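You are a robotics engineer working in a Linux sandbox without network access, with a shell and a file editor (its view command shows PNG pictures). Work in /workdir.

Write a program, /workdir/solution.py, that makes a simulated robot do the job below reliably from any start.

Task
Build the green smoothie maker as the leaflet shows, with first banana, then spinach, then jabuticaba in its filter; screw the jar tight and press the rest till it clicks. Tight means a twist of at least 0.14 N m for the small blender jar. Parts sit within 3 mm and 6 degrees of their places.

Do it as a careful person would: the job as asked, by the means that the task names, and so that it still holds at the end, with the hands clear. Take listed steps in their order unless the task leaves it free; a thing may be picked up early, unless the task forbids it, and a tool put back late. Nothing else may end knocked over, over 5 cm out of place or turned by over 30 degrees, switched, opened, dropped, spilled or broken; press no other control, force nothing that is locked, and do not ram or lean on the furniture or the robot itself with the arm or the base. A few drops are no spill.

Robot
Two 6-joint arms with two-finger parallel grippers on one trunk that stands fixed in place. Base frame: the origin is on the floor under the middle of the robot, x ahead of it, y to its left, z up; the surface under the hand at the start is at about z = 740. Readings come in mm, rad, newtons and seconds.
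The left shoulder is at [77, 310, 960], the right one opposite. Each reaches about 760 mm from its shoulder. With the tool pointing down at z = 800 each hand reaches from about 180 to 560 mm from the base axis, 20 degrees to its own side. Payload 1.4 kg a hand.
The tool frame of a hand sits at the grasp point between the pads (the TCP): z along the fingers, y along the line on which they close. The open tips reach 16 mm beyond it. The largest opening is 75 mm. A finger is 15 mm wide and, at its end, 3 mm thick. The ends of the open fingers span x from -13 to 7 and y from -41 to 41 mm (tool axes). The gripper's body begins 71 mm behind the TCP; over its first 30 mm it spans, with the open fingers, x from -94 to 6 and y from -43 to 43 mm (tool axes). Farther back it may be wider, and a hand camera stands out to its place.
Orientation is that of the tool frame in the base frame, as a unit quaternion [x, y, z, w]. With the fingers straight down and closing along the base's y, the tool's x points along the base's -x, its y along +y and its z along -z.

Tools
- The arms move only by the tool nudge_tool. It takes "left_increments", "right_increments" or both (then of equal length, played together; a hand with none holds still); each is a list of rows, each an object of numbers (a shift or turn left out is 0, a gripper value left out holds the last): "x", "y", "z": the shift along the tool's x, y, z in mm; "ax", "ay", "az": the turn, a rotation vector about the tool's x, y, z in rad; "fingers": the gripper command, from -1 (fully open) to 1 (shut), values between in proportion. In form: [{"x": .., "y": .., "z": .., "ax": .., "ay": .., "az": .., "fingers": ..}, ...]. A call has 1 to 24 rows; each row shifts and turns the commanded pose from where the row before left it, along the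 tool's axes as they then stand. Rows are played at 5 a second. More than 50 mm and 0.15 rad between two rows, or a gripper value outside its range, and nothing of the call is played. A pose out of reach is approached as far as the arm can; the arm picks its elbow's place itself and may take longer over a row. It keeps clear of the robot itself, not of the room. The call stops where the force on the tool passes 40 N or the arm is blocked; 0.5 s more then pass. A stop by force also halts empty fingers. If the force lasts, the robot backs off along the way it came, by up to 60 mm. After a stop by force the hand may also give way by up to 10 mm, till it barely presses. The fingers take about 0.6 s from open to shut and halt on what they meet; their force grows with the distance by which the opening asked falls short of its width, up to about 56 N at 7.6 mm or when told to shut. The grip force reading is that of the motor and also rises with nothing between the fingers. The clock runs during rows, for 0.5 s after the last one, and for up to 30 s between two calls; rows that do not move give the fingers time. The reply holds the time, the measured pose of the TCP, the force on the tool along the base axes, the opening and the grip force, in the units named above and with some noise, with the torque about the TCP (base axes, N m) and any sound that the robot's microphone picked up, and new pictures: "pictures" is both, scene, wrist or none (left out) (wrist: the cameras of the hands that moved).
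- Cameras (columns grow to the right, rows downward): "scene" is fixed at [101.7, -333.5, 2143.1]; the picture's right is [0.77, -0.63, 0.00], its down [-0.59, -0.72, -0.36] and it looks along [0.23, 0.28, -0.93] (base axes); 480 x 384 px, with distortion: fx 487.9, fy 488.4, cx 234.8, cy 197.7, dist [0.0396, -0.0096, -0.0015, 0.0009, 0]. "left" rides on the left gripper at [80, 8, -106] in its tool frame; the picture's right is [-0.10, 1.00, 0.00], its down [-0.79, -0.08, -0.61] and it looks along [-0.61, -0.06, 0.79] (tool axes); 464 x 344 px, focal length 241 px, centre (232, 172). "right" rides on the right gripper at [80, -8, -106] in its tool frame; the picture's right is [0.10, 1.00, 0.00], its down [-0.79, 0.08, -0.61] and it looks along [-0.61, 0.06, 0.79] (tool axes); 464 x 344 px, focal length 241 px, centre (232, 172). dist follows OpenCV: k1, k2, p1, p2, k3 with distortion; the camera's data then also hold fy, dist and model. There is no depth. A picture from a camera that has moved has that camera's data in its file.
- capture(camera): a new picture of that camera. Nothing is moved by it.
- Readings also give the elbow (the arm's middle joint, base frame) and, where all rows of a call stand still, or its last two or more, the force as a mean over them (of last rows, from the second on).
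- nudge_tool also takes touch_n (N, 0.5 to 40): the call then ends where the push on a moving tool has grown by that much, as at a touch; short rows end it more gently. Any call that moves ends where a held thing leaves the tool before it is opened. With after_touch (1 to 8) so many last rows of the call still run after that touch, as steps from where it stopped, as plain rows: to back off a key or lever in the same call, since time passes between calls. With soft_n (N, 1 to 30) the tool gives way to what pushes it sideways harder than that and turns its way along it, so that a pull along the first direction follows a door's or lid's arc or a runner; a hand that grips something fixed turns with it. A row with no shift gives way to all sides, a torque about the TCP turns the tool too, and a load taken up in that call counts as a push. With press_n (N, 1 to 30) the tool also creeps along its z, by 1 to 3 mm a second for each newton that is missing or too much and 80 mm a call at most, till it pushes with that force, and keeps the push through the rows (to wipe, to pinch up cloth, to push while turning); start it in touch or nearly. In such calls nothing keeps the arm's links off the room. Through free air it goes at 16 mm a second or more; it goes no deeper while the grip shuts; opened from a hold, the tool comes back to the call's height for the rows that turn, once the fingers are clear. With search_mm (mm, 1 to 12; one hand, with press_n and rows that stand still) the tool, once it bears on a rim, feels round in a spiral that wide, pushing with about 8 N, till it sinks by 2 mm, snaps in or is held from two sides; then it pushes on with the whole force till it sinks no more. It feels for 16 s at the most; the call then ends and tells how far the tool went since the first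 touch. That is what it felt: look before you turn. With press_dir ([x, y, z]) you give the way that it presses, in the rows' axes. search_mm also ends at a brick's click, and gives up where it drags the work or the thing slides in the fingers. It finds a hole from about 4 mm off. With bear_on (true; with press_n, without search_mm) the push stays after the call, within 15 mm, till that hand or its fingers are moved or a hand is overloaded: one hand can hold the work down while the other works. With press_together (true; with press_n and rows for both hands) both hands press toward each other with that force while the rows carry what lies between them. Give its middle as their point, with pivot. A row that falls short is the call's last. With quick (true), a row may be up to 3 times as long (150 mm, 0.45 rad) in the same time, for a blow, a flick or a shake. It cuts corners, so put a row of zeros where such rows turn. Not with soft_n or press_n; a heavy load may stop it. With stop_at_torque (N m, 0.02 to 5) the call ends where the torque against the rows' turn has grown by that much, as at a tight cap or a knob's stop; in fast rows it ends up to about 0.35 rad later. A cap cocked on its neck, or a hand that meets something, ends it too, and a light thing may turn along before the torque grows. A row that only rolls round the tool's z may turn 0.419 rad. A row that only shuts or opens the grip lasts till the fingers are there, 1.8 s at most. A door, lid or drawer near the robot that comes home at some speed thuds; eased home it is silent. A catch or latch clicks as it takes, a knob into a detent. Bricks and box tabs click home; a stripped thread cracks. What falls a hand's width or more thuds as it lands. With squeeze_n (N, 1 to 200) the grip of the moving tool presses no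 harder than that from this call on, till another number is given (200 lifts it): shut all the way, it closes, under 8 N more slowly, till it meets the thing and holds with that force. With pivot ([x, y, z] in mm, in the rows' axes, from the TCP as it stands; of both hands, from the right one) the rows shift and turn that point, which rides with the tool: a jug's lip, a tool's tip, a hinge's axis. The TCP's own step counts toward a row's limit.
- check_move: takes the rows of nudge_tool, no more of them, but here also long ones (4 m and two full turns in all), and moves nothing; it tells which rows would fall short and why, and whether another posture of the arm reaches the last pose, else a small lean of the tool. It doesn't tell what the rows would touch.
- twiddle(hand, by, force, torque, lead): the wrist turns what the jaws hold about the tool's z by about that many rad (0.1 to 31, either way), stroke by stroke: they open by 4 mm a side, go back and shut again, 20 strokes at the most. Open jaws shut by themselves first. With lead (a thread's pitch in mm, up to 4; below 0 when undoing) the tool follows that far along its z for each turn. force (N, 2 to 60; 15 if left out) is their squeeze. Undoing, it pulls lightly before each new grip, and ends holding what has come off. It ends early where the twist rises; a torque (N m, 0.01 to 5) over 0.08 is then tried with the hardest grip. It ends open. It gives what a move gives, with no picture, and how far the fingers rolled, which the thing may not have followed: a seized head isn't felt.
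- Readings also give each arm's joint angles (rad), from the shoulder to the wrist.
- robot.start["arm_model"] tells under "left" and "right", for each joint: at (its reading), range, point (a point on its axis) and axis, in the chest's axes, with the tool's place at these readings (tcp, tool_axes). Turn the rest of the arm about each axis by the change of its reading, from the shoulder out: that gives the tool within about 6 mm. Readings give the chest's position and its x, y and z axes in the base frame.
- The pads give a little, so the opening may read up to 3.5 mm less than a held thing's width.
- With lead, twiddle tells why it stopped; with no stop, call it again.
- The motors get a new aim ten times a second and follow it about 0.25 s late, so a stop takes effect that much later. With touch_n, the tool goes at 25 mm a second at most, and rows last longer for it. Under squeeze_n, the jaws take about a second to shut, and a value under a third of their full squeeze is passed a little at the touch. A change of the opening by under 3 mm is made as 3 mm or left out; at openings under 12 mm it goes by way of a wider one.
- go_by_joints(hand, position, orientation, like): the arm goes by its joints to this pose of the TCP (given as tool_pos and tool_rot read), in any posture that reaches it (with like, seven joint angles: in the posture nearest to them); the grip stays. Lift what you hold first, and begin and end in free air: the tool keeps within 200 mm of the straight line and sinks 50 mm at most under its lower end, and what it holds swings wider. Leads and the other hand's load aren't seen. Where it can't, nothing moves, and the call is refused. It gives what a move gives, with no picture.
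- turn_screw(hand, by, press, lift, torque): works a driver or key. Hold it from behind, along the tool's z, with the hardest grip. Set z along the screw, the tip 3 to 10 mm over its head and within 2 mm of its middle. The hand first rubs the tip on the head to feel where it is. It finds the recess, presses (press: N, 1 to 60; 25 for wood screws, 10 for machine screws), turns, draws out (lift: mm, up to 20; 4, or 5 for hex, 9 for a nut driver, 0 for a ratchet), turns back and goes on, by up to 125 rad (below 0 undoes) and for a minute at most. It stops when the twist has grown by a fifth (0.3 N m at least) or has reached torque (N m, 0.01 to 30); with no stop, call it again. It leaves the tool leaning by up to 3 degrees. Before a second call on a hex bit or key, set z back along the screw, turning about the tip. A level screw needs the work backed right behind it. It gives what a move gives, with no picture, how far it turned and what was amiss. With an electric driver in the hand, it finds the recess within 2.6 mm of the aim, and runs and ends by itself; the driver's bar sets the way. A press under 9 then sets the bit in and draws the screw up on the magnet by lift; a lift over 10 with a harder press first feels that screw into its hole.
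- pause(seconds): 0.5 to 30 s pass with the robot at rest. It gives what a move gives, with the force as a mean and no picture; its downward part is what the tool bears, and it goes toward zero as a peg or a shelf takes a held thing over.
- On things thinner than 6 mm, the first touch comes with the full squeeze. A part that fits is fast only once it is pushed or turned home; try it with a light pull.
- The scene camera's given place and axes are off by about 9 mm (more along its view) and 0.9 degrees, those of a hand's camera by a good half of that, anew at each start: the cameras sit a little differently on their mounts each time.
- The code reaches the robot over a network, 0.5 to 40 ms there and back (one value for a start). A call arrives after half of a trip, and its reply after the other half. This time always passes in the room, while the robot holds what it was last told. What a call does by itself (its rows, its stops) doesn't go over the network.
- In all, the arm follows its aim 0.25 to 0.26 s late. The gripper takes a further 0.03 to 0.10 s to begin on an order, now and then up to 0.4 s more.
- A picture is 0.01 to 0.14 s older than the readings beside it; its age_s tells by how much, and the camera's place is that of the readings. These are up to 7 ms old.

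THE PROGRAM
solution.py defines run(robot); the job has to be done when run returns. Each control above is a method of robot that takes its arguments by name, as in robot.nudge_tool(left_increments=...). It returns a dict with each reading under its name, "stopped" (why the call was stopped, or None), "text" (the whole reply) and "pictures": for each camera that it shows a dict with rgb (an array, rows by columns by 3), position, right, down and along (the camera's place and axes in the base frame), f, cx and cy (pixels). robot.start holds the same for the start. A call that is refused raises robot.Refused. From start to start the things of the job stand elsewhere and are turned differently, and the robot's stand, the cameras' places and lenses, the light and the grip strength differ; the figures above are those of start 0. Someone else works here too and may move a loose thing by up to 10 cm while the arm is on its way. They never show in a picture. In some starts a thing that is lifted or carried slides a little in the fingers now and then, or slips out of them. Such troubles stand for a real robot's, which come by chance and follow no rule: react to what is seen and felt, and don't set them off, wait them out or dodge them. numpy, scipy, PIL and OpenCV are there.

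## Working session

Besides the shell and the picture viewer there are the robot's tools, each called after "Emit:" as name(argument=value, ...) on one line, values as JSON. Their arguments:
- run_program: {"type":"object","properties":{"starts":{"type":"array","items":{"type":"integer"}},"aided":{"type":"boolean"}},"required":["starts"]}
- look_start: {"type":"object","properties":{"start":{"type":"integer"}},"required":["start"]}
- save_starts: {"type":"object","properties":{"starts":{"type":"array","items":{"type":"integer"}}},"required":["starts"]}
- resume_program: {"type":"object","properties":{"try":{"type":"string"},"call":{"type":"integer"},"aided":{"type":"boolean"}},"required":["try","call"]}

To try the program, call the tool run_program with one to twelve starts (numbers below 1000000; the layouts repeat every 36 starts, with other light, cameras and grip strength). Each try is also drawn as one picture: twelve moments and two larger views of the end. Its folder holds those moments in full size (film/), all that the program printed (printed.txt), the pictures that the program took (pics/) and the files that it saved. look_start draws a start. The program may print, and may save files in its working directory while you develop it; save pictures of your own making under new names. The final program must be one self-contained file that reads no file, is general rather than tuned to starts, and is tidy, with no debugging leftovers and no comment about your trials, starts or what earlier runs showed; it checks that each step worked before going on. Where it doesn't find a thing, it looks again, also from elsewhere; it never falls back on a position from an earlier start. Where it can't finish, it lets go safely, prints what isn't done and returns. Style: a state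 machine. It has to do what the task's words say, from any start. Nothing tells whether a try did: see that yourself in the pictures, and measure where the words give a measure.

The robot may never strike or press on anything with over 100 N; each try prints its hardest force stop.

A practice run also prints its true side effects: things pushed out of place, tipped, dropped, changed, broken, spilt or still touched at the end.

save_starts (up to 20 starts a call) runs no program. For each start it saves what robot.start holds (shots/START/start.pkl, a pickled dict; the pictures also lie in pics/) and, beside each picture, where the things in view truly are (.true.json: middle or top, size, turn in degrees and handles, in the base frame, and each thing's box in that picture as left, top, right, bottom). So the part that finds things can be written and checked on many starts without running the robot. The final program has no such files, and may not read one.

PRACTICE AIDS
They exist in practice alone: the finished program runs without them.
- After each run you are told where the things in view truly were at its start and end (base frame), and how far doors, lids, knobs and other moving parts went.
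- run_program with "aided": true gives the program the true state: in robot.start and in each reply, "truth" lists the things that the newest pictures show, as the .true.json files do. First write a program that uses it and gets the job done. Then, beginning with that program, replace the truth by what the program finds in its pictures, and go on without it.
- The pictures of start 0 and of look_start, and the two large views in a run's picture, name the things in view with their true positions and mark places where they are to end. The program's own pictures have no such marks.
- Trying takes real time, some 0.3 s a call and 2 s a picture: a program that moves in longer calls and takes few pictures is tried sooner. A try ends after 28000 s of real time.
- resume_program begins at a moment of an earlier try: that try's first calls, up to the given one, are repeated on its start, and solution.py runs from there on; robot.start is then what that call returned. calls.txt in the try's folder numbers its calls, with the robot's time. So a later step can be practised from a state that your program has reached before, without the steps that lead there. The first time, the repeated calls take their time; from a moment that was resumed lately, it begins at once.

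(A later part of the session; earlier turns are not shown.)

```bash
cd /workdir && wc -l src/*.py && cat src/e_arm.py
```

```text
  140 src/a_geometry.py
   99 src/b_shapes.py
  180 src/c_vision.py
  356 src/d_belief.py
  281 src/e_arm.py
  734 src/f_job.py
 1790 total


# ---------------------------------------------------------------- moving an arm

STILL = [{}, {}]
OPEN = 75.0
SHOULDER_RADIUS = 62.0
CAMERA_TILT = 37.7                      # degrees between a hand camera's axis and the fingers
TIP = np.array([2.0, 0.0, 12.0])        # the middle of the fingertips, in the tool's frame
CORNER = np.array([7.0, 0.0, 15.2])     # their lowest corner when the tool leans

# Balls (tool x, y, z and radius) that fill the camera with its stalk, the gripper's body and the wrist.
HAND = np.array([(80, 0, -106, 22), (40, 0, -115, 14), (-44, 0, -125, 42), (-44, 0, -175, 42), (-44, 0, -225, 42)]
                + [(x, y, -84, 16) for x in (-8, -44, -80) for y in (-38, 0, 38)], float)
# The same for a finger, with y counted from its gripping face.
FINGER_BALLS = ((2, 1.5, 11, 4), (-2, 3, -5, 7), (-10, 4, -25, 12), (-25, 6, -50, 18))


class Trouble(Exception):
    """Something did not go as it should."""


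def fingers_for(opening):
    return float(np.clip(1 - 2 * opening / OPEN, -1, 1))


def between(start, goal, share):
    return displaced(start, share * change_between(start, goal))


def fingertips_at(point, yaw, pitch, aside=0.0, ahead=0.0, flare=0.0):
    """The tool pose with the fingertips as low as the point, and so far to its left and ahead of it.

    The flare (rad) suits the fingers to a wall beside the point that widens upward.
    """
    axes = turn(-np.sign(aside) * flare * heading(yaw)) @ leaning(yaw, pitch)
    point = point + aside * heading(yaw + np.pi / 2) + ahead * heading(yaw)
    return pose_of(axes, point - axes @ TIP * (1, 1, 0) - axes @ CORNER * UP)


def rows_along(poses, times):
    """Rows for nudge_tool that ease along the poses, which take these times (in rows) to reach."""
    count = int(times[-1] + 2.5)
    speeds = np.minimum(np.minimum(np.arange(count) + 1, count - np.arange(count)), 3)
    marks = np.interp(np.cumsum(speeds) / speeds.sum() * times[-1], times, np.arange(len(poses))) * (1 - 1e-9)
    stops = poses[:1] + [between(poses[int(mark)], poses[int(mark) + 1], mark % 1) for mark in marks]
    steps = [change_between(np.eye(4), inverse(start) @ goal) for start, goal in zip(stops, stops[1:])]
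    return [dict(zip(("x", "y", "z", "ax", "ay", "az"), step.tolist())) for step in steps]


class Arm(Limb):
    """An arm that is sent to true poses, and exerts forces by bending its soft joints."""
    STICTION = np.array([3, 8, 5, 5, 6, 4]) / 1000                         # rad by which a joint trails its aim
    STIFFNESS = np.array([80, 80, 80, 12, 12, 12]) * 1000.0                # N mm per rad
    FLEX = np.array([0.1, 0.065, 0.16, 0, 0, 0])                           # share by which the links give as well

    def __init__(self, robot, side, slot):
        super().__init__(side, robot.start, slot)
        self.robot, self.belief, self.picture = robot, None, None
        self.lag, self.effort = np.zeros(6), np.zeros(3)

    def nudge(self, rows, **options):
        for first in range(0, len(rows), 24):
            reply = self.robot.nudge_tool(**{self.side + "_increments": rows[first:first + 24]}, **options)
            for limb in self.belief.limbs:
                before = limb.angles
                limb.read(reply)
                self.belief.note_move(limb, limb.angles - before)
            self.belief.sounds += re.findall("snap|pop", reply.get("heard", ""))
            stopped = reply["stopped"] or next((reply[key] for key in reply if "out of reach" in key), None)
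            if stopped:
                self.note_aim(self.motors, np.zeros(3))
                raise Trouble(f"the {self.side} arm fell short: {stopped}")

    def angles_for(self, goal, near=None):
        """The joint readings at which the tool truly stands at the goal, and by how much it misses that."""
        near = self.angles if near is None else near
        link = shifted(goal, -self.shift) @ inverse(self.tool)
        angles, miss = self.chain.solve(link, near + self.error(near), self.error(near))
        return angles - self.error(angles - self.error(near)), miss

    def reaches(self, goal, elbow=0.75):
        """Whether the goal is in reach, with the elbow bent by at least so much."""
        angles, miss = self.angles_for(goal)
        return miss < 0.5 and angles[2] > elbow and (np.abs(angles[:, None] - self.chain.limits) > 0.06).all()

    def toward(self, point, aside=0.0):
        """The yaw at which this arm faces the point, or a place so far to the left of it."""
        way = point - self.chain.points[0]
        return bearing(way) + aside / np.linalg.norm(way[:2])

    def lead(self, angles, force):
        """How far the motors' aim has to lead these joint angles for the fingertips to exert this force."""
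        pose, points, axes = self.chain.forward(angles + self.error(angles))
        return np.cross(axes, carry(pose @ self.tool, TIP) - points) @ force / self.STIFFNESS

    @property
    def aim(self):
        return self.angles + self.lag + self.lead(self.angles, self.effort)

    def note_aim(self, aim, effort):
        self.lag, self.effort = aim - self.angles - self.lead(self.angles, effort), effort

    def rows_for(self, aims, pace):
        """The rows that lead the motors' aim along these joint angles, by at most pace mm a row."""
        poses = [self.chain.forward(angles)[0] for angles in aims]
        steps = np.array([change_between(*pair) for pair in zip(poses, poses[1:])])
        lengths = np.c_[np.linalg.norm(steps[:, :3], axis=1), 300 * np.linalg.norm(steps[:, 3:], axis=1),
                        280 * np.abs(np.diff(aims, axis=0))]
        return rows_along(poses, np.r_[0, np.cumsum(lengths.max(1) + 1e-3)] / pace)

    def follow(self, way, pace, opening=None):
        """Moves the joints through these readings."""
        lag, aims = self.lag, [self.aim]
        for angles, ahead in zip([self.angles, *way], way):
            lag = np.clip(lag + 4 * (ahead - angles), -self.STICTION, self.STICTION)
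            aims += [at + lag + self.lead(at, self.effort) for at in (angles, ahead)]
        rows = self.rows_for(aims, pace)
        if opening is not None:
            rows[0]["fingers"] = fingers_for(opening)
        self.nudge(rows + STILL)
        if np.abs(aims[-1] - aims[0]).max() > 0.12 and pace > 6:
            self.come_to_rest()
        self.note_aim(aims[-1], self.effort)
        self.lag = np.clip(self.lag, -self.STICTION, self.STICTION)

    def come_to_rest(self):
        for _ in range(5):
            before = self.angles
            self.nudge([{}])
            if np.abs(self.angles - before).max() < 0.01:
                break

    def way_through(self, goals):
        """The joint readings that lead the tool through these true poses, or None if they leave its reach."""
        way = [self.angles]
        for start, goal in zip((self.pose, *goals), goals):
            count = int(np.linalg.norm(change_between(start, goal) * np.repeat([1, 200], 3)) / 25) + 1
            for share in np.arange(1, count + 1) / count:
                angles, miss = self.angles_for(between(start, goal, share), way[-1])
                if miss > 10:
                    return None
                way.append(angles)
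        return way[1:]

    def go(self, *goals, pace=35, opening=None):
        way = self.way_through(goals)
        if way is None:
            raise Trouble(f"the {self.side} arm cannot reach {goals[-1][:3, 3].round()}")
        self.follow(way, pace, opening)

    def swing_wrist(self, point, shift):
        """Shifts a point that rides with the tool by so much, as seen from above, by the wrist's two bends alone."""
        _, points, axes = self.chain.forward(self.angles + self.error(self.angles))
        slopes = np.cross(axes, point - self.shift - points)[3:5, :2]
        turns = np.linalg.solve(slopes.T, shift)
        turns *= np.abs(turns) * np.linalg.norm(slopes, axis=1) > 0.4
        self.follow([self.angles + np.r_[0, 0, 0, np.clip(turns, -0.025, 0.025), 0]], pace=4)

    def settle(self, point, goal, slack=0.7):
        """Brings a point that rides with the tool onto a goal a little below it.

        The big joints stick and slip by millimetres, so the wrist makes up for a small miss sideways.
        """
        local, above = carry(inverse(self.pose), point), shifted(self.pose, goal - point + 3 * UP)
        for attempt in range(14):
            point = carry(self.pose, local)
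            miss = goal - point
            aside = np.linalg.norm(miss[:2])
            if (aside > 4 or miss[2] > 2.5) and attempt < 6:
                self.go(self.leaned(above, goal + 3 * UP, 0.58), pace=4)
            elif aside > slack and attempt < 10:
                self.swing_wrist(point, miss[:2])
            elif miss[2] < -1.3:
                self.go(shifted(self.pose, max(miss[2], -4) * UP), pace=3)
            else:
                break

    def settle_at(self, pose, slack=0.7):
        """Brings the fingertips to where they are at this pose."""
        self.settle(carry(self.pose, TIP), carry(pose, TIP), slack)

    def push(self, newtons, toward=None, along=(), pace=8):
        """Pushes down, or toward a point, till further notice. Meanwhile it may strain along some poses."""
        angles, aims = self.angles, [self.aim]
        for pose in along or [self.pose]:
            angles = self.angles_for(pose, angles)[0]
            force = newtons * (-UP if toward is None else unit(toward - carry(pose, TIP)))
            aims.append(angles + self.lead(angles, force))
        self.nudge(self.rows_for(aims, pace) + STILL)
        self.note_aim(aims[-1], force)

    def press(self, newtons):
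        """Presses straight down for a moment, from a light touch. A hard press may be cut short as a blocked move."""
        aims = np.linspace(self.aim, self.angles + self.lead(self.angles, -newtons * UP) * (1 + self.FLEX), 7)
        pace = 1.4 * newtons
        with suppress(Trouble):
            self.nudge(self.rows_for(aims, pace) + 2 * STILL + self.rows_for(aims[::-1], pace) + STILL)
            self.note_aim(aims[0], self.effort)

    def twist_about(self, point):
        """The anticlockwise torque (N m) on the tool about the vertical through the point."""
        return (self.torque + np.cross(self.pose[:3, 3] - point, self.force) / 1000)[2]

    def set_fingers(self, opening, **options):
        self.nudge([{"fingers": fingers_for(opening)}] + STILL, **options)

    def look(self):
        """A view: this arm as it stands for a new picture. It shares all later corrections of the arm's errors."""
        self.picture = Picture(self.robot.capture(camera=self.side)["pictures"][self.side])
        for limb in self.belief.limbs:
            self.picture.cover_gripper(inverse(self.camera) @ limb.pose, limb.opening, PALM if limb is self else BODY)
        return copy(self)

    def clearance(self, pose, but=None):
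        """How far the hand, with what it holds, would stay from the table, the shoulder and the other parts."""
        half = self.opening / 2
        balls = np.vstack([HAND, [(x, sign * (half + y), z, radius) for x, y, z, radius in FINGER_BALLS for sign in (1, -1)]])
        for part in self.belief.parts.values():
            if part.carrier is self:
                balls = np.vstack([balls, np.pad(carry(part.local, part.shape.rims[::8]), ((0, 0), (0, 1)))])
        points, radii = carry(pose, balls[:, :3]), balls[:, 3]
        gaps = np.minimum(points[:, 2] - np.where(radii > 12, BOARD_Z, TABLE_Z - 5),
                          np.linalg.norm(points - self.chain.points[1], axis=1) - SHOULDER_RADIUS)
        for part in self.belief.parts.values():
            if part.found and part is not but and part.carrier is not self:
                foot = part.foot
                for radius, top in part.shape.bulk:
                    beyond = np.c_[np.linalg.norm(points[:, :2] - foot[:2], axis=1) - radius, points[:, 2] - foot[2] - top]
                    gaps = np.minimum(gaps, np.linalg.norm(np.maximum(beyond, 0), axis=1) + np.minimum(beyond.max(1), 0))
        return (gaps - radii).min()

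    def leaned(self, pose, pivot, elbow=0.75):
        """The pose, with the fingers swung up about the pivot as far as it takes to bring it within reach."""
        poses = (turned_about(pivot, -np.radians(lean) * pose[:3, 1]) @ pose for lean in range(45))
        return next((p for p in poses if self.reaches(p, elbow)), pose)

    def drawn_in(self, pose):
        """The pose, or the nearest one to it toward the shoulder that is in easy reach."""
        back = -heading(self.toward(pose[:3, 3]))
        return next((p for p in (shifted(pose, back * step) for step in range(0, 200, 15)) if self.reaches(p)), pose)

    def rise(self, height):
        """Lifts the fingertips straight up to this height."""
        tip = carry(self.pose, CORNER)
        lifts = np.linspace(0, max(height - tip[2], 0), 4)[1:, None] * UP
        self.go(*(self.leaned(shifted(self.pose, lift), tip + lift, 0.62) for lift in lifts), pace=10)

    def travel(self, goal, pace=35, opening=None):
        """Goes to a pose in free air by a way that is in reach and keeps clear of everything known."""
        start, ways = self.pose, []
        ends = [(self.clearance(pose), pose[:3, 3]) for pose in (start, goal)]
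        for lift in (None, 0, 40, 90, 150, 220):
            height = max(start[2, 3], goal[2, 3]) + (lift or 0)
            vias = [] if lift is None else [self.drawn_in(shifted(p, UP * (height - p[2, 3]))) for p in (start, goal)]
            stops = [start, *vias, goal]
            if self.way_through(stops[1:]):
                poses = [between(a, b, share) for a, b in zip(stops, stops[1:]) for share in np.linspace(0, 1, 13)]
                wanted = [min(40, *(gap + 0.4 * np.linalg.norm(p[:3, 3] - at) for gap, at in ends)) for p in poses]
                ways.append((max(want - self.clearance(p) for want, p in zip(wanted, poses)), stops[1:]))
                if ways[-1][0] < 3:
                    break
        lack, stops = min(ways, key=lambda way: way[0], default=(np.inf, None))
        if lack > 25:
            raise Trouble(f"the {self.side} arm has no free way to {goal[:3, 3].round()}")
        self.go(*stops, pace=pace, opening=opening)

    def vantage(self, target, distance, slant, swing=0.0, below=19):
        """A free pose in reach from which the camera has the target so many degrees below its axis.

        The slant is that of the line of sight, in degrees from straight down. The swing (rad) turns
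        that line toward the robot's middle.
        """
        yaw = self.toward(target) + (swing if self.side == "right" else -swing)
        for turned, farther, flatter in product((0, 0.5, -0.5), (0, 40, -30), (0, -8, 8, -16, 16, -24, 24, -32, -40)):
            axes = leaning(yaw + turned, slant + flatter + below - CAMERA_TILT)
            eye = target - (distance + farther) * leaning(yaw + turned, slant + flatter)[:, 2]
            pose = pose_of(axes, eye - axes @ self.mount[:3, 3])
            if self.reaches(pose) and self.clearance(pose) > 25:
                return pose
        return None
```

```bash
cd /workdir && sed -n 1,420p src/f_job.py
```

```text
# ---------------------------------------------------------------- the job

@dataclass(frozen=True)
class Step:
    """How a part is gripped and set in."""
    name: str
    low: float              # height of the fingertips over its foot
    width: float            # of what they pinch
    squeeze: float          # N
    mouth: float            # height of its foot over the base's deck where it is lined up,
    down: float             # where it is let go,
    seat: float             # and where it comes to rest
    wall: float = 0.0       # radius of the wall that is pinched, unless it is gripped across
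    flare: float = 0.0      # rad by which that wall widens upward
    weight: float = 0.0     # N, where it bends the arm
    touch: float = 0.0      # N with which it is set down, unless it is let fall
    sound: str = ""         # that tells that it is fast; the jar's thread takes it with a jerk that may pop the collar
    bare: tuple = ()        # the parts whose catches can be pressed from above once it is in

    @property
    def clicks(self):
        return self.sound == "snap"


STEPS = (
    Step("clutch", 6, 23.5, 40, 16, 2, 0.4, touch=3, sound="snap", bare=("clutch",)),
    Step("pad", 1.5, 30.1, 14, 19, 19, 0, wall=34.2, bare=("clutch",)),
    Step("collar", 27, 8.5, 50, 20, 7, 6, wall=45, touch=3, sound="snap", bare=("collar", "clutch")),
    Step("impeller", 13.5, 12.7, 50, 54, 22, 22, touch=3),
    Step("gasket", -1, 7.8, 12, 52, 52, 26, wall=35.8),
    Step("jar", 134, 4.0, 200, 54, 39, 35.5, wall=47.4, flare=0.093, weight=3, sound="pop"),
    Step("filter", 129, 40.5, 30, 42, 30, 26),
    Step("banana", 27, 26.9, 3.5, 171, 152, 44),
    Step("spinach", 10, 27.6, 3.5, 168, 168, 83.5),
    Step("jabuticaba", 9, 25.5, 3.5, 168, 168, 112.5),
    Step("lid", 15, 46.7, 50, 187, 172.5, 172, touch=3, sound="snap", bare=("lid",)),
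    Step("cap", 17, 40.2, 50, 205, 187.5, 187, touch=3, sound="snap", bare=("lid", "cap")),
)
# Where to press a part for its catch to close: height over the deck, the fingers' opening, and how far ahead.
FACES = {"clutch": (17.4, 10, 0), "collar": (22, 42, 6), "lid": (185, 66, 0), "cap": (215, 20, 0)}
FRUIT = ("banana", "spinach", "jabuticaba")
BALLS = FRUIT[1:]
LANDMARKS = ("base", "collar", "pad", "jar", "filter", "lid")
SEARCH_ORDER = ("pad", "gasket", "clutch", *FRUIT[::-1], "base", "collar", "lid", "filter", "jar", "cap", "impeller")

# Rounds of poses (x, y, z, yaw, pitch) from which the left camera sees the table; the right one mirrors them.
LOOKOUTS = (((330, 300, 1005, 0, 0), (430, 300, 980, 0, 8), (440, 120, 990, -0.4, 20), (320, 300, 935, 0, 45)),
            ((380, 400, 990, -0.5, 20), (380, 200, 990, 0.5, 20), (260, 200, 1000, -0.4, 0), (500, 300, 980, 0, 25)))

MOST_TRIES = 8          # for each part
CLICK_FORCES = (12, 17, 22, 26)     # N
RIM_RADIUS = 49.4       # of the jar
THREAD_PITCH = 4.0
THREAD_TURN = 6.32      # rad till the jar is tight
STROKE = 1.05           # rad that the wrist turns the jar in one go
SWINGS = (-0.45, 0.35)  # rad by which a hand at the base may point beside its straight way there
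STALL = 0.5             # N m, as read; well over the twist that makes the jar tight
HOLD_FORCE = 9.0        # N
HANDLE_ROOM = (-2.85, 1.2)  # the bearings between which the jar's handle keeps clear of a hand on the collar


class State(Enum):
    SURVEY = auto()     # find all parts
    LOCATE = auto()     # make sure of the next one
    SEEK = auto()       # find it anew
    GRASP = auto()
    CARRY = auto()
    INSERT = auto()
    RELEASE = auto()
    CHECK = auto()
    TAMP = auto()       # press it with the fingertips till it clicks
    LEVEL = auto()      # tap a rubber ring that hangs askew
    REGRIP = auto()     # take up any other part that does
    SCREW = auto()
    TIGHTEN = auto()
    REFASTEN = auto()   # close a catch that has popped open
    ADVANCE = auto()
    RECOVER = auto()
    PUT_BACK = auto()
    GIVE_UP = auto()
    FINISH = auto()
    END = auto()


class Job:
    """The state machine. Each state has a method of its name, which returns the next state.

    One arm, the worker, handles the part while the other one, the observer, watches from the side.
    """

    def __init__(self, robot):
        self.robot = robot
        self.arms = [Arm(robot, side, slice(i * LIMB_ERRORS, (i + 1) * LIMB_ERRORS)) for i, side in enumerate(SIDES)]
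        self.belief = Belief(self.arms)
        for arm in self.arms:
            arm.belief = self.belief
        self.worker, self.observer = self.arms
        self.parts = self.belief.parts
        self.base = self.parts["base"]
        self.state, self.todo, self.tries = State.SURVEY, list(STEPS), 0
        self.yaw, self.pitch, self.aside, self.swing = 0.0, 0.0, 0.0, 0.0   # of the present grip
        self.origin = None                                  # where the part was taken from, and at what yaw
        self.sank, self.tamped = False, False
        self.left_open = 0                                  # catches of earlier parts
        self.knob = 0.0                                     # its bearing on the base
        self.felt = np.zeros(3)                             # how far beside its seen place the fingers feel the jar
        self.screwed = 0.0                                  # rad

    def run(self):
        while self.state is not State.END:
            try:
                self.state = getattr(self, self.state.name.lower())()
            except (Trouble, self.robot.Refused) as trouble:
                following = self.again(State.RECOVER, trouble)
                self.state = {State.GIVE_UP: State.FINISH, State.FINISH: State.END}.get(self.state, following)
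        undone = [step.name for step in self.todo] + ["a catch that has popped open"] * (self.left_open > 0)
        print(f"Not done: {', '.join(undone)}." if undone else "The smoothie maker is built.")

    def again(self, state, why):
        """Another try from this state, unless there have been too many."""
        print(f"{self.state.name.lower()}: {why}")
        self.tries += 1
        return state if self.tries <= MOST_TRIES else State.GIVE_UP

    @property
    def step(self):
        return self.todo[0]

    @property
    def part(self):
        return self.parts[self.step.name]

    @property
    def top(self):
        """The height over the deck of what is built so far."""
        return max(part.foot[2] + part.shape.height for part in self.parts.values()
                   if self.base in (part, part.carrier)) - self.base.foot[2]

    @property
    def caught(self):
        return self.step.sound in self.belief.sounds

    @property
    def open_catches(self):
        """How many catches, up to that of the present part, have yet to click or have popped open again."""
        sounds = self.belief.sounds
        return max(self.left_open + self.step.clicks + sounds.count("pop") - sounds.count("snap"), 0)

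    def on_axis(self, height):
        return carry(self.base.pose, height * UP)

    def off_seat(self, height):
        """How far the part lies from having its foot at this height over the deck."""
        pivot = self.part.shape.pivot
        return carry(self.part.pose, pivot * UP) - self.on_axis(height + pivot)

    def seat(self, height, deviations):
        self.belief.put(self.part, pose_of(turn(self.part.yaw * UP), height * UP), deviations, self.base)

    def gripping(self):
        return 0.4 * self.step.width < self.worker.opening < self.step.width + 6

    # ------------------------------------------------------------ seeing

    def sight_loose(self, view, but=()):
        """The parts on the table that are seen where they should be, and those that are missed there."""
        shown = [part for part in map(self.parts.get, SEARCH_ORDER) if part.found and not part.carrier
                 and part not in but and self.belief.shown_share(view, part) > 0.45]
        seen = [part for part in shown if self.belief.sight(view, part)]
        return seen, [part for part in shown if part not in seen]

    def sight_landmarks(self, view, names=LANDMARKS[:2]):
        return any([self.belief.sight(view, part, 0 if part.carrier else 3) for part in map(self.parts.get, names)
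                    if self.base in (part, part.carrier) and part is not self.part])

    def watch(self, leeway=3):
        """Both cameras look at the assembly. Tells whether the part was seen, or is held too deep in the jar for that."""
        seen = deep = self.part.held and self.off_seat(self.top - 45)[2] < 0
        for arm in (self.observer, self.worker):
            view = arm.look()
            if not self.sight_landmarks(view) and arm is self.observer:
                raise Trouble("the base is not seen where it was")
            self.sight_landmarks(view, LANDMARKS[2:])
            seen |= self.belief.sight(view, self.part, 0 if deep else leeway)
        return seen

    def lookouts(self):
        return [[(arm, pose_of(leaning(sign * yaw, pitch), (x, sign * y, z)))
                 for arm, sign in zip(self.arms, (1, -1)) for x, y, z, yaw, pitch in poses] for poses in LOOKOUTS]

    def look_for(self, parts, rounds, height_doubt):
        """Looks from round after round of poses till all these parts are found. Tells whether they were."""
        views = []
        for posts in rounds:
            for arm, pose in posts:
                if parts and pose is not None and arm.reaches(pose, 0.62) and self.part.carrier is not arm:
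                    arm.travel(pose, opening=OPEN)
                    views.append(arm.look())
                    self.sight_loose(views[-1], but=parts)
                    parts = [part for part in parts if part.pale or not self.belief.search(views[-1:], part, height_doubt)]
            parts = [part for part in parts if not self.belief.search(views, part, height_doubt)]
        return not parts

    def find_anew(self, arm, part, height_doubt):
        """Looks for the part about its last place, and then all over the table."""
        near = [(arm, arm.vantage(part.foot + part.shape.height / 2 * UP, 330, slant, swing))
                for slant, swing in ((48, 0), (55, 0.5), (55, -0.5), (35, 0))] if part.found else []
        if not self.look_for([part], [near, *self.lookouts()], height_doubt):
            raise Trouble(f"the {part.name} is not to be found")

    def observe(self, elsewhere=False):
        """Brings the observer to its post, and makes sure of the base."""
        arm, height = self.observer, (self.step.mouth + self.part.shape.height) / 2
        distance, swing = (400, 0.45) if self.step.name == "jar" else (340 + 0.6 * self.step.wall, 0.25)
        for _ in range(3):
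            pose = arm.vantage(self.on_axis(height), distance, 62 - 8 * elsewhere, swing - 0.5 * elsewhere, below=12)
            if pose is None:
                raise Trouble(f"the {arm.side} arm has no place to watch the base from")
            if np.linalg.norm(pose[:3, 3] - arm.pose[:3, 3]) > 25:
                arm.travel(pose, opening=OPEN)
            view = arm.look()
            if self.sight_landmarks(view):
                return
            if not self.belief.search([view], self.base, 1.0):
                self.find_anew(arm, self.base, 1.0)
        raise Trouble("the base is not seen from the side")

    def look_twice(self):
        """A view of the assembly from each arm."""
        views = [arm.look() for arm in self.arms]
        for view in views:
            self.sight_landmarks(view)
        return views

    # ------------------------------------------------------------ picking up

    def survey(self):
        rounds = self.lookouts()
        for arm in self.arms:
            arm.go(next(pose for posted, pose in rounds[0] if posted is arm), opening=OPEN)
            pictures = [Picture(self.robot.start["pictures"][arm.side]), arm.look().picture]
            arm.mount = fit_mount(pictures, arm.mount, OPEN)
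        self.look_for([self.parts[name] for name in SEARCH_ORDER if not self.parts[name].found], rounds, 0.7)
        if not self.base.found:
            raise Trouble("the base is not to be found")
        return State.LOCATE

    def locate(self):
        part = self.part
        if not part.found:
            return self.again(State.SEEK, f"the {part.name} has not been seen yet")
        self.worker, self.observer = self.arms if part.foot[1] > 0 else self.arms[::-1]
        self.observe()
        if part.name == "jar":
            self.knob = self.belief.find_bearing(self.look_twice(), self.base, KNOB)
        middle, swing = part.foot + part.shape.height / 2 * UP, (0, 0, 0.4, -0.4)[self.tries % 4]
        pose = self.worker.vantage(middle, 235 + 0.6 * part.shape.height, 45, swing)
        if pose is None:
            raise Trouble(f"the {part.name} is out of reach")
        self.worker.travel(pose, opening=self.step.width + 20)
        view = self.worker.look()
        seen, missed = self.sight_loose(view)
        for other in missed:
            if not other.pale and other not in (part, self.base):
                self.belief.search([view], other, 4.0)
        if part not in seen:
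            return self.again(State.SEEK, f"the {part.name} is not where it was")
        if part.name == "jar":
            part.yaw = self.belief.find_bearing([view], part, HANDLE)
        return State.GRASP

    def seek(self):
        self.find_anew(self.worker, self.part, 5.0)
        return State.LOCATE

    def grip(self, point, yaw, pitch, aside):
        """The tool's pose on the part, with the fingertips as low as this point on its axis."""
        return fingertips_at(point, yaw, pitch, aside, 5.5 if self.step.flare else 0, self.step.flare)

    def over(self, gap):
        """The present grip, so far above the part."""
        point = carry(self.part.pose, self.step.low * UP) + gap * UP
        return self.worker.leaned(self.grip(point, self.yaw, self.pitch, self.aside), point, 0.62)

    def handle_turn(self):
        """By how much the jar has to be turned for its handle to end a quarter turn from the knob, as in the leaflet."""
        return wrapped(self.knob + np.pi / 2 + THREAD_TURN - self.part.yaw)

    def plan_grip(self):
        """Chooses a grip that is free here and leans far enough to reach the part's place on the base."""
        arm, step, part, grips = self.worker, self.step, self.part, []
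        point, is_jar = part.foot + step.low * UP, step.name == "jar"
        inner = step.wall if arm.side == "right" else -step.wall
        for aside in {inner, -inner}:
            here, there = (arm.toward(foot, aside) for foot in (part.foot, self.base.foot))
            extra = is_jar * wrapped(self.handle_turn() + here - there)
            swing = np.clip(extra / 2, *SWINGS)
            needed = 2 + next((pitch for pitch in range(22, 70, 2) if step.name in BALLS or all(
                arm.reaches(self.grip(self.on_axis(z + step.low), there + swing, pitch, aside))
                for z in (step.down, step.mouth))), 70)
            for less, turned in product(range(0, 21, 2), (0, 0.25, -0.25, 0.5, -0.5, 0.8, -0.8)):
                yaw = here + np.clip(swing - extra, -0.9, 0.9) + turned
                pose = self.grip(point, yaw, needed - less, aside)
                by_handle = is_jar and np.cos(part.yaw - yaw - np.sign(aside) * np.pi / 2) > 0.6
                if not by_handle and arm.reaches(pose) and arm.reaches(shifted(pose, 45 * UP)):
                    free = min(arm.clearance(pose, but=part), 10)
                    merit = free - less - 3 * abs(turned) - 4 * (aside != inner)
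                    grips += [(merit, yaw, needed - less, aside, swing)] * int(free > 0)
        if not grips:
            raise Trouble(f"there is no free grip on the {step.name}")
        self.yaw, self.pitch, self.aside, self.swing = max(grips)[1:]

    def take(self):
        """Shuts the fingers on the part, from just above it. They centre it between them."""
        arm, part, step = self.worker, self.part, self.step
        goal = self.over(0)
        arm.settle_at(goal, slack=1.0)
        miss = carry(inverse(arm.pose), goal[:3, 3]) * (1, 0, 1)
        arm.set_fingers(0, squeeze_n=step.squeeze)
        if not self.gripping():
            raise Trouble(f"the fingers closed to {arm.opening:.0f} mm on the {step.name}")
        upright = pose_of(turn(part.yaw * UP), carry(part.pose, step.low * UP) - step.low * UP)
        deviations = np.r_[1.5, 2 if part.shape.rubber else 0.7, 1.5, np.radians([0.7 if step.flare else 2, 3, 2])]
        self.belief.put(part, shifted(inverse(goal) @ upright, miss), deviations, arm)
        self.sank = False
        if step.weight:
            arm.push(-step.weight)

    def grasp(self):
        arm, part = self.worker, self.part
        self.plan_grip()
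        clear = part.shape.height - self.step.low + 10
        arm.travel(self.over(clear + 20), pace=25)
        seen = self.belief.sight(arm.look(), part)
        arm.go(self.over(clear), pace=10)
        if not (self.belief.sight(arm.look(), part) or seen):
            return self.again(State.SEEK, f"the {part.name} is not where it was")
        arm.go(self.over(3), pace=6)
        self.belief.sight(arm.look(), part)
        self.origin = part.foot, self.yaw
        self.take()
        arm.rise(part.foot[2] + self.step.low + 35)
        self.belief.sight(arm.look(), part)
        return State.CARRY

    # ------------------------------------------------------------ setting in

    def holding(self, foot, yaw, elbow=0.75):
        """The tool pose that holds the part upright with its foot at this point, or as nearly as the arm reaches."""
        part = self.part
        axes = turn(yaw * UP) @ part.axes.T
        return self.worker.leaned(pose_of(axes, foot - axes @ part.local[:3, 3]), foot + part.shape.pivot * UP, elbow)

    @property
    def yaw_at_base(self):
        return self.worker.toward(self.base.foot, self.aside) + self.swing

    def held_at(self, height):
        elbow = 0.75 if height > self.step.mouth + 12 or self.step.name in BALLS else 0.62
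        return self.holding(self.on_axis(height), self.yaw_at_base, elbow)

    @property
    def hover(self):
        return max(self.top + 25, self.step.mouth + 15)

    def slide(self, height, pace, as_it_stands=False):
        """Moves the held part along the base's axis, or from just where it is along a line beside that."""
        start = self.off_seat(0)[2]
        kept = inverse(self.held_at(start)) @ self.worker.pose if as_it_stands else np.eye(4)
        heights = np.linspace(start, height, int(abs(height - start) / 25) + 2)[1:]
        self.worker.go(*(self.held_at(z) @ kept for z in heights), pace=pace)

    def watch_held(self):
        if not self.gripping():
            raise Trouble(f"the {self.step.name} has left the fingers")
        if not self.watch() and not self.watch(leeway=8):
            raise Trouble(f"the {self.step.name} is not seen in the fingers")

    def carry(self):
        part = self.part
        self.observe()
        self.worker.travel(self.held_at(self.hover), pace=25)
        self.watch_held()
        if part.name == "jar":
            part.yaw = self.belief.find_bearing([self.observer.look()], part, HANDLE, part.yaw, 0.25)
            self.swing = np.clip(self.swing + self.handle_turn(), *SWINGS)
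            self.slide(self.hover, pace=10)
            self.watch_held()
        while self.off_seat(self.step.mouth)[2] > 90:
            self.slide(self.off_seat(70)[2], pace=8)
            self.watch_held()
        self.slide(self.step.mouth + 4, pace=6)
        return State.INSERT

    def line_up(self, beside):
        arm, part, mouth = self.worker, self.part, self.step.mouth
        for _ in range(4):
            self.watch_held()
            if np.linalg.norm(change_between(arm.pose, self.held_at(mouth))[3:5]) > 0.04:
                self.slide(mouth + 4, pace=4)
            elif np.linalg.norm((self.off_seat(mouth) - beside) * (1, 1, 0.5)) < 1.25:
                break
            arm.settle(carry(part.pose, part.shape.pivot * UP), self.on_axis(mouth + part.shape.pivot) + beside)

    def press_home(self, arm):
        """Presses harder and harder, till a catch is heard to close."""
        snaps = self.belief.sounds.count("snap")
        for newtons in CLICK_FORCES:
            if self.open_catches and self.belief.sounds.count("snap") == snaps:
                arm.press(newtons)

    def insert(self):
        arm, step = self.worker, self.step
        for beside in (0, 0, *(2.5 * heading(2.5 * k) for k in range(5))):
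            self.line_up(beside)
            if step.down < step.mouth:
                self.slide(step.down, pace=2, as_it_stands=True)
                if step.touch:
```

```bash
cd /workdir && sed -n 420,740p src/f_job.py
```

```text
                if step.touch:
                    arm.push(step.touch)
                self.watch()
            self.sank = self.caught or self.off_seat(step.down)[2] < 4
            if self.sank:
                if step.clicks and not step.wall:
                    self.press_home(arm)
                return State.RELEASE
            if step.touch:
                arm.push(0)
            self.slide(step.mouth + 4, pace=3)
        raise Trouble(f"the {step.name} does not go in")

    def clear_away(self):
        if self.worker.effort.any():
            self.worker.push(0)
        self.worker.rise(self.on_axis(self.top + 20)[2])

    def release(self):
        arm, step = self.worker, self.step
        if arm.effort[2] < 0:
            arm.push(0)
        self.seat(step.seat, spread(1.5, 2, 2))
        arm.set_fingers(max(arm.opening, step.width) + (7 if self.part.shape.rubber else 15))
        self.clear_away()
        self.tamped = False
        return State.CHECK

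    # ------------------------------------------------------------ making sure that a part is home

    def seen_about(self, height):
        """Whether the part is seen about this height over the deck, from the observer's post or from another."""
        for elsewhere in (False, True):
            if elsewhere:
                self.observe(elsewhere)
            for deviations in (spread(1, 1.5, 1), spread(3, 5, 6)):
                self.seat(height, deviations)
                if self.watch():
                    return True
        self.seat(self.step.seat, spread(1))
        return False

    def fruit_fell(self):
        """Whether the filter's mesh has darkened where the fruit is to lie."""
        before, view = self.observer.picture, self.observer.look()
        points = self.on_axis(self.step.seat + 0.6 * self.part.shape.height) + np.array(list(product((-4, 0, 4), repeat=3)))
        return view.picture.darkening(before, carry(inverse(view.camera), points)) > 0.05

    def check(self):
        part, step = self.part, self.step
        if step.name in FRUIT:
            seen = self.fruit_fell()
            askew = not seen and self.seen_about(step.down + 8)
        else:
            seen = self.seen_about(step.seat)
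            askew = np.linalg.norm(self.off_seat(step.seat)) > 4.5 + 0.04 * part.shape.pivot or tilt_of(part.pose) > 6
        if not self.caught:
            if not (seen or askew or self.sank and step.touch) and self.look_for([part], self.lookouts()[:1], 5.0):
                return self.again(State.LOCATE, f"the {part.name} has fallen to the table")
            if step.clicks and not self.tamped:
                return State.TAMP
            if step.clicks:
                return self.again(State.REGRIP if askew or self.tries % 3 == 2 else State.TAMP, f"the {part.name} has not clicked")
            if askew:
                return self.again(State.LEVEL if part.shape.rubber else State.REGRIP, f"the {part.name} sits askew")
        self.seat(step.seat, spread(0.5, 1, 0.5))
        if step.name == "jar":
            return State.SCREW
        return State.REFASTEN if self.open_catches and self.belief.sounds else State.ADVANCE

    def reach_down(self, spot, opening, ahead=0):
        """Brings the fingertips down onto a spot, which is given in the base's frame."""
        arm = self.worker

        def over(gap):
            point = carry(self.base.pose, spot) + gap * UP
            return arm.leaned(fingertips_at(point, arm.toward(point), self.pitch, ahead=ahead), point, 0.62)

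        arm.travel(over(self.top - spot[2] + 15), pace=15, opening=opening)
        self.watch()
        arm.go(over(8), pace=8)
        arm.settle_at(over(5), slack=1.0)
        arm.go(shifted(arm.pose, -6 * UP), pace=3)

    def press_face(self, name):
        height, opening, ahead = FACES[name]
        self.reach_down(height * UP, opening, ahead)
        self.worker.push(3)
        self.press_home(self.worker)
        self.clear_away()

    def tamp(self):
        self.press_face(self.step.name)
        self.sank, self.tamped = False, True
        return State.CHECK

    @property
    def collar_is_free(self):
        jar = self.parts["jar"]
        return jar.carrier is not self.base or HANDLE_ROOM[0] - 0.1 < wrapped(jar.yaw) < HANDLE_ROOM[1]

    def over_collar(self, back, gap):
        """The left hand's pose beside the jar's neck, so far back from and above the collar's rim."""
        return fingertips_at(self.on_axis(47 + gap), self.arms[0].toward(self.base.foot) - 0.2, 68, ahead=-26 - back)

    def touch_collar(self):
        arm = self.arms[0]
        arm.travel(self.over_collar(90, 40), opening=OPEN)
        for back, gap, pace in ((25, 12, 15), (0, 7, 6), (0, 0, 3)):
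            self.sight_landmarks(arm.look())
            arm.go(self.over_collar(back, gap), pace=pace)
        arm.push(3)

    def leave_collar(self):
        self.arms[0].push(0)
        self.arms[0].go(self.over_collar(10, 10), self.over_collar(90, 40), pace=12)

    def refasten(self):
        """A catch closes only under a press on its own part, so each part that may have popped gets one."""
        for _ in range(2):
            if self.open_catches and self.parts["impeller"].carrier is self.base and self.collar_is_free:
                self.touch_collar()
                self.press_home(self.arms[0])
                self.leave_collar()
                self.observe()
            for name in self.step.bare:
                if self.open_catches:
                    self.press_face(name)
        return State.ADVANCE

    def level(self):
        part = self.part
        ring = carry(part.local, self.step.wall * np.array([heading(k / 10) for k in range(63)]) + part.shape.height * UP)
        spot = ring[(ring[:, 2] + 0.3 * np.linalg.norm(ring[:, :2], axis=1)).argmax()]
        self.reach_down(spot, 3)
        self.worker.push(4, toward=self.on_axis(spot[2] - 80))
        self.clear_away()
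        return State.CHECK

    def regrip(self):
        arm = self.worker
        self.observe()
        self.yaw = self.yaw_at_base
        arm.travel(self.over(self.top + 15 - self.off_seat(0)[2] - self.step.low), pace=15, opening=self.step.width + 15)
        self.watch()
        arm.go(self.over(3), pace=6)
        self.take()
        self.slide(self.hover, pace=5)
        return State.CARRY

    def advance(self):
        self.left_open, self.tries, self.screwed = self.open_catches, 0, 0.0
        self.belief.sounds.clear()
        self.todo.pop(0)
        return State.LOCATE if self.todo else State.FINISH

    # ------------------------------------------------------------ screwing the jar on

    def astride(self, swing, depth, pitch):
        """The worker's pose with the jar's wall between its fingers, which reach so deep below the rim."""
        point, flare = self.on_axis(self.part.local[2, 3] + self.part.shape.height - depth) + self.felt, self.step.flare
        return fingertips_at(point, self.worker.toward(point) + 0.25 - swing, pitch,
                             flare * max(depth, 0) - RIM_RADIUS, 0.55 * max(depth, 0), flare)

    def over_rim(self):
        arm = self.worker
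        self.pitch = next((pitch for pitch in range(56, 76, 2) if all(
            arm.reaches(self.astride(swing, -6, pitch), 0.7) for swing in (0, STROKE))), 76)
        pose = self.astride(0, -18, self.pitch)
        arm.go(arm.leaned(pose, carry(pose, CORNER), 0.62), pace=25, opening=24)

    def pinch_rim(self):
        """Shuts the fingers gently, for a sideways tug pops the collar. Where they pull the hand is where the rim is."""
        arm = self.worker
        self.over_rim()
        arm.go(self.astride(0, 4, self.pitch), pace=5)
        goal = self.astride(0, 7, self.pitch)
        arm.settle_at(goal, slack=0.9)
        for newtons in (7, self.step.squeeze):
            arm.set_fingers(0, squeeze_n=newtons)
        if not self.gripping():
            raise Trouble("the fingers missed the jar's rim")
        across = unit(goal[:3, 1] * (1, 1, 0))
        self.felt += across * np.clip(0.7 * (carry(arm.pose, TIP) - carry(goal, TIP)) @ across, -2, 2)

    def stroke(self, angle):
        """Turns the jar clockwise by its rim, pushing it toward its seat. Tells whether it stalled.

        Near the thread's end it goes bit by bit. The joints' friction shows as twist, but never twice running.
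        """
        self.pinch_rim()
        arm, jar, seat = self.worker, self.part, self.on_axis(6) + self.felt
        arm.push(7, seat)
        start, twists, stalled = arm.pose, [0.0], False
        poses = [turned_about(seat, -turned * UP) @ start for turned in np.linspace(0, angle, int(angle / 0.08) + 2)[1:]]
        if self.screwed + angle < THREAD_TURN - 0.7:
            arm.push(7, seat, poses, pace=18)
        else:
            while poses and not stalled:
                arm.push(7, seat, [poses.pop(0)])
                twists.append(arm.twist_about(seat))
                stalled = min(twists[-2:]) > STALL or twists[-1] > 2 * STALL
        turned = -change_between(start, arm.pose)[5]
        jar.yaw, self.screwed = jar.yaw - turned, self.screwed + turned
        self.seat(self.step.seat - THREAD_PITCH * min(self.screwed / (2 * np.pi), 1), spread(0.7, 1, 0.5))
        arm.push(0)
        arm.set_fingers(24)
        arm.rise(jar.foot[2] + jar.shape.height + 18)
        return stalled

    def screw(self):
        """Runs the jar down its thread, and leaves the handle where it has room to go on beside a hand on the collar."""
        self.observer, self.worker = self.arms
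        self.observe()
        if self.screwed:
            self.part.yaw = self.belief.find_bearing(self.look_twice(), self.part, HANDLE, self.part.yaw, 1.2)
        angle = max(THREAD_TURN - 1.1 - self.screwed, 0)
        if not HANDLE_ROOM[0] + 1.0 < wrapped(self.part.yaw - angle) < HANDLE_ROOM[1] - 0.2:
            angle += (self.part.yaw - angle - HANDLE_ROOM[1] + 0.4) % (2 * np.pi)
        count = int(np.ceil(angle / STROKE))
        for _ in range(count):
            if self.stroke(angle / count):
                break
        return State.TIGHTEN

    def tighten(self):
        """The jar is tight when it stalls right after a fresh grip, or turns a loose collar along under the other hand."""
        holder, holding, tight = self.observer, self.collar_is_free, False
        self.over_rim()
        if holding:
            self.touch_collar()
            self.press_home(holder)
        for _ in range(4):
            before, room = self.screwed, wrapped(self.part.yaw) - HANDLE_ROOM[0] if holding else STROKE
            if tight or room < 0.2:
                break
            if holding:
                holder.push(HOLD_FORCE)
            tight = self.stroke(min(STROKE, room)) and THREAD_TURN - 0.4 < self.screwed < before + 0.4
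            tight |= holding and self.open_catches > 0 and self.screwed > THREAD_TURN + 0.5
            if holding:
                self.press_home(holder)
        if holding:
            self.leave_collar()
        if not tight:
            return self.again(State.SCREW, "the jar is not tight yet")
        self.seat(30.5, spread(0.5, 1, 0.5))
        return State.ADVANCE

    # ------------------------------------------------------------ when something goes wrong

    def over_base(self):
        return np.linalg.norm(self.off_seat(0)[:2]) < 15

    def recover(self):
        if not self.base.found:
            return State.SURVEY
        part = self.part
        if part.held and self.gripping() and not self.caught:
            self.worker.push(-self.step.weight)
            if self.over_base():
                self.slide(self.hover, pace=6)
            return State.PUT_BACK if self.tries % 3 == 0 else State.CARRY
        if part.held and self.over_base():
            return State.RELEASE
        if part.held:
            self.belief.put(part, pose_of(position=(*part.foot[:2], part.shape.rests_at)), spread(30, 5))
        self.let_go()
        if part.carrier is self.base:
            self.observe()
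            return State.SCREW if self.screwed else State.CHECK
        return State.LOCATE

    def put_back(self):
        arm, (foot, yaw) = self.worker, self.origin
        arm.travel(self.holding(foot + 30 * UP, yaw), pace=25)
        arm.go(self.holding(foot, yaw), pace=4)
        arm.push(0)
        self.belief.put(self.part, pose_of(position=foot), spread(3, 1, 0.3))
        self.let_go()
        return State.LOCATE

    def let_go(self):
        """Takes both hands off whatever they touch."""
        for arm in (self.worker, self.observer):
            if arm.effort.any():
                arm.push(0)
            if arm.opening < self.step.width + 10:
                arm.set_fingers(self.step.width + 15)
            if arm.clearance(arm.pose) < 10:
                tip = carry(arm.pose, CORNER)
                if not self.base.found or np.linalg.norm((tip - self.base.foot)[:2]) > 70:
                    arm.rise(tip[2] + 45)
                elif tip[2] > self.on_axis(self.top - 80)[2]:
                    arm.rise(self.on_axis(self.top + 20)[2])
                else:
                    arm.go(shifted(arm.pose, 30 * UP - 90 * heading(arm.toward(tip))), pace=10)

    def give_up(self):
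        if self.part.held and self.gripping() and not self.caught:
            if self.over_base():
                self.slide(self.hover, pace=6)
            self.put_back()
        else:
            self.let_go()
        return State.FINISH

    def finish(self):
        for arm in (self.worker, self.observer):
            arm.travel(next(pose for posted, pose in self.lookouts()[0] if posted is arm))
        return State.END


def run(robot):
    Job(robot).run()
```

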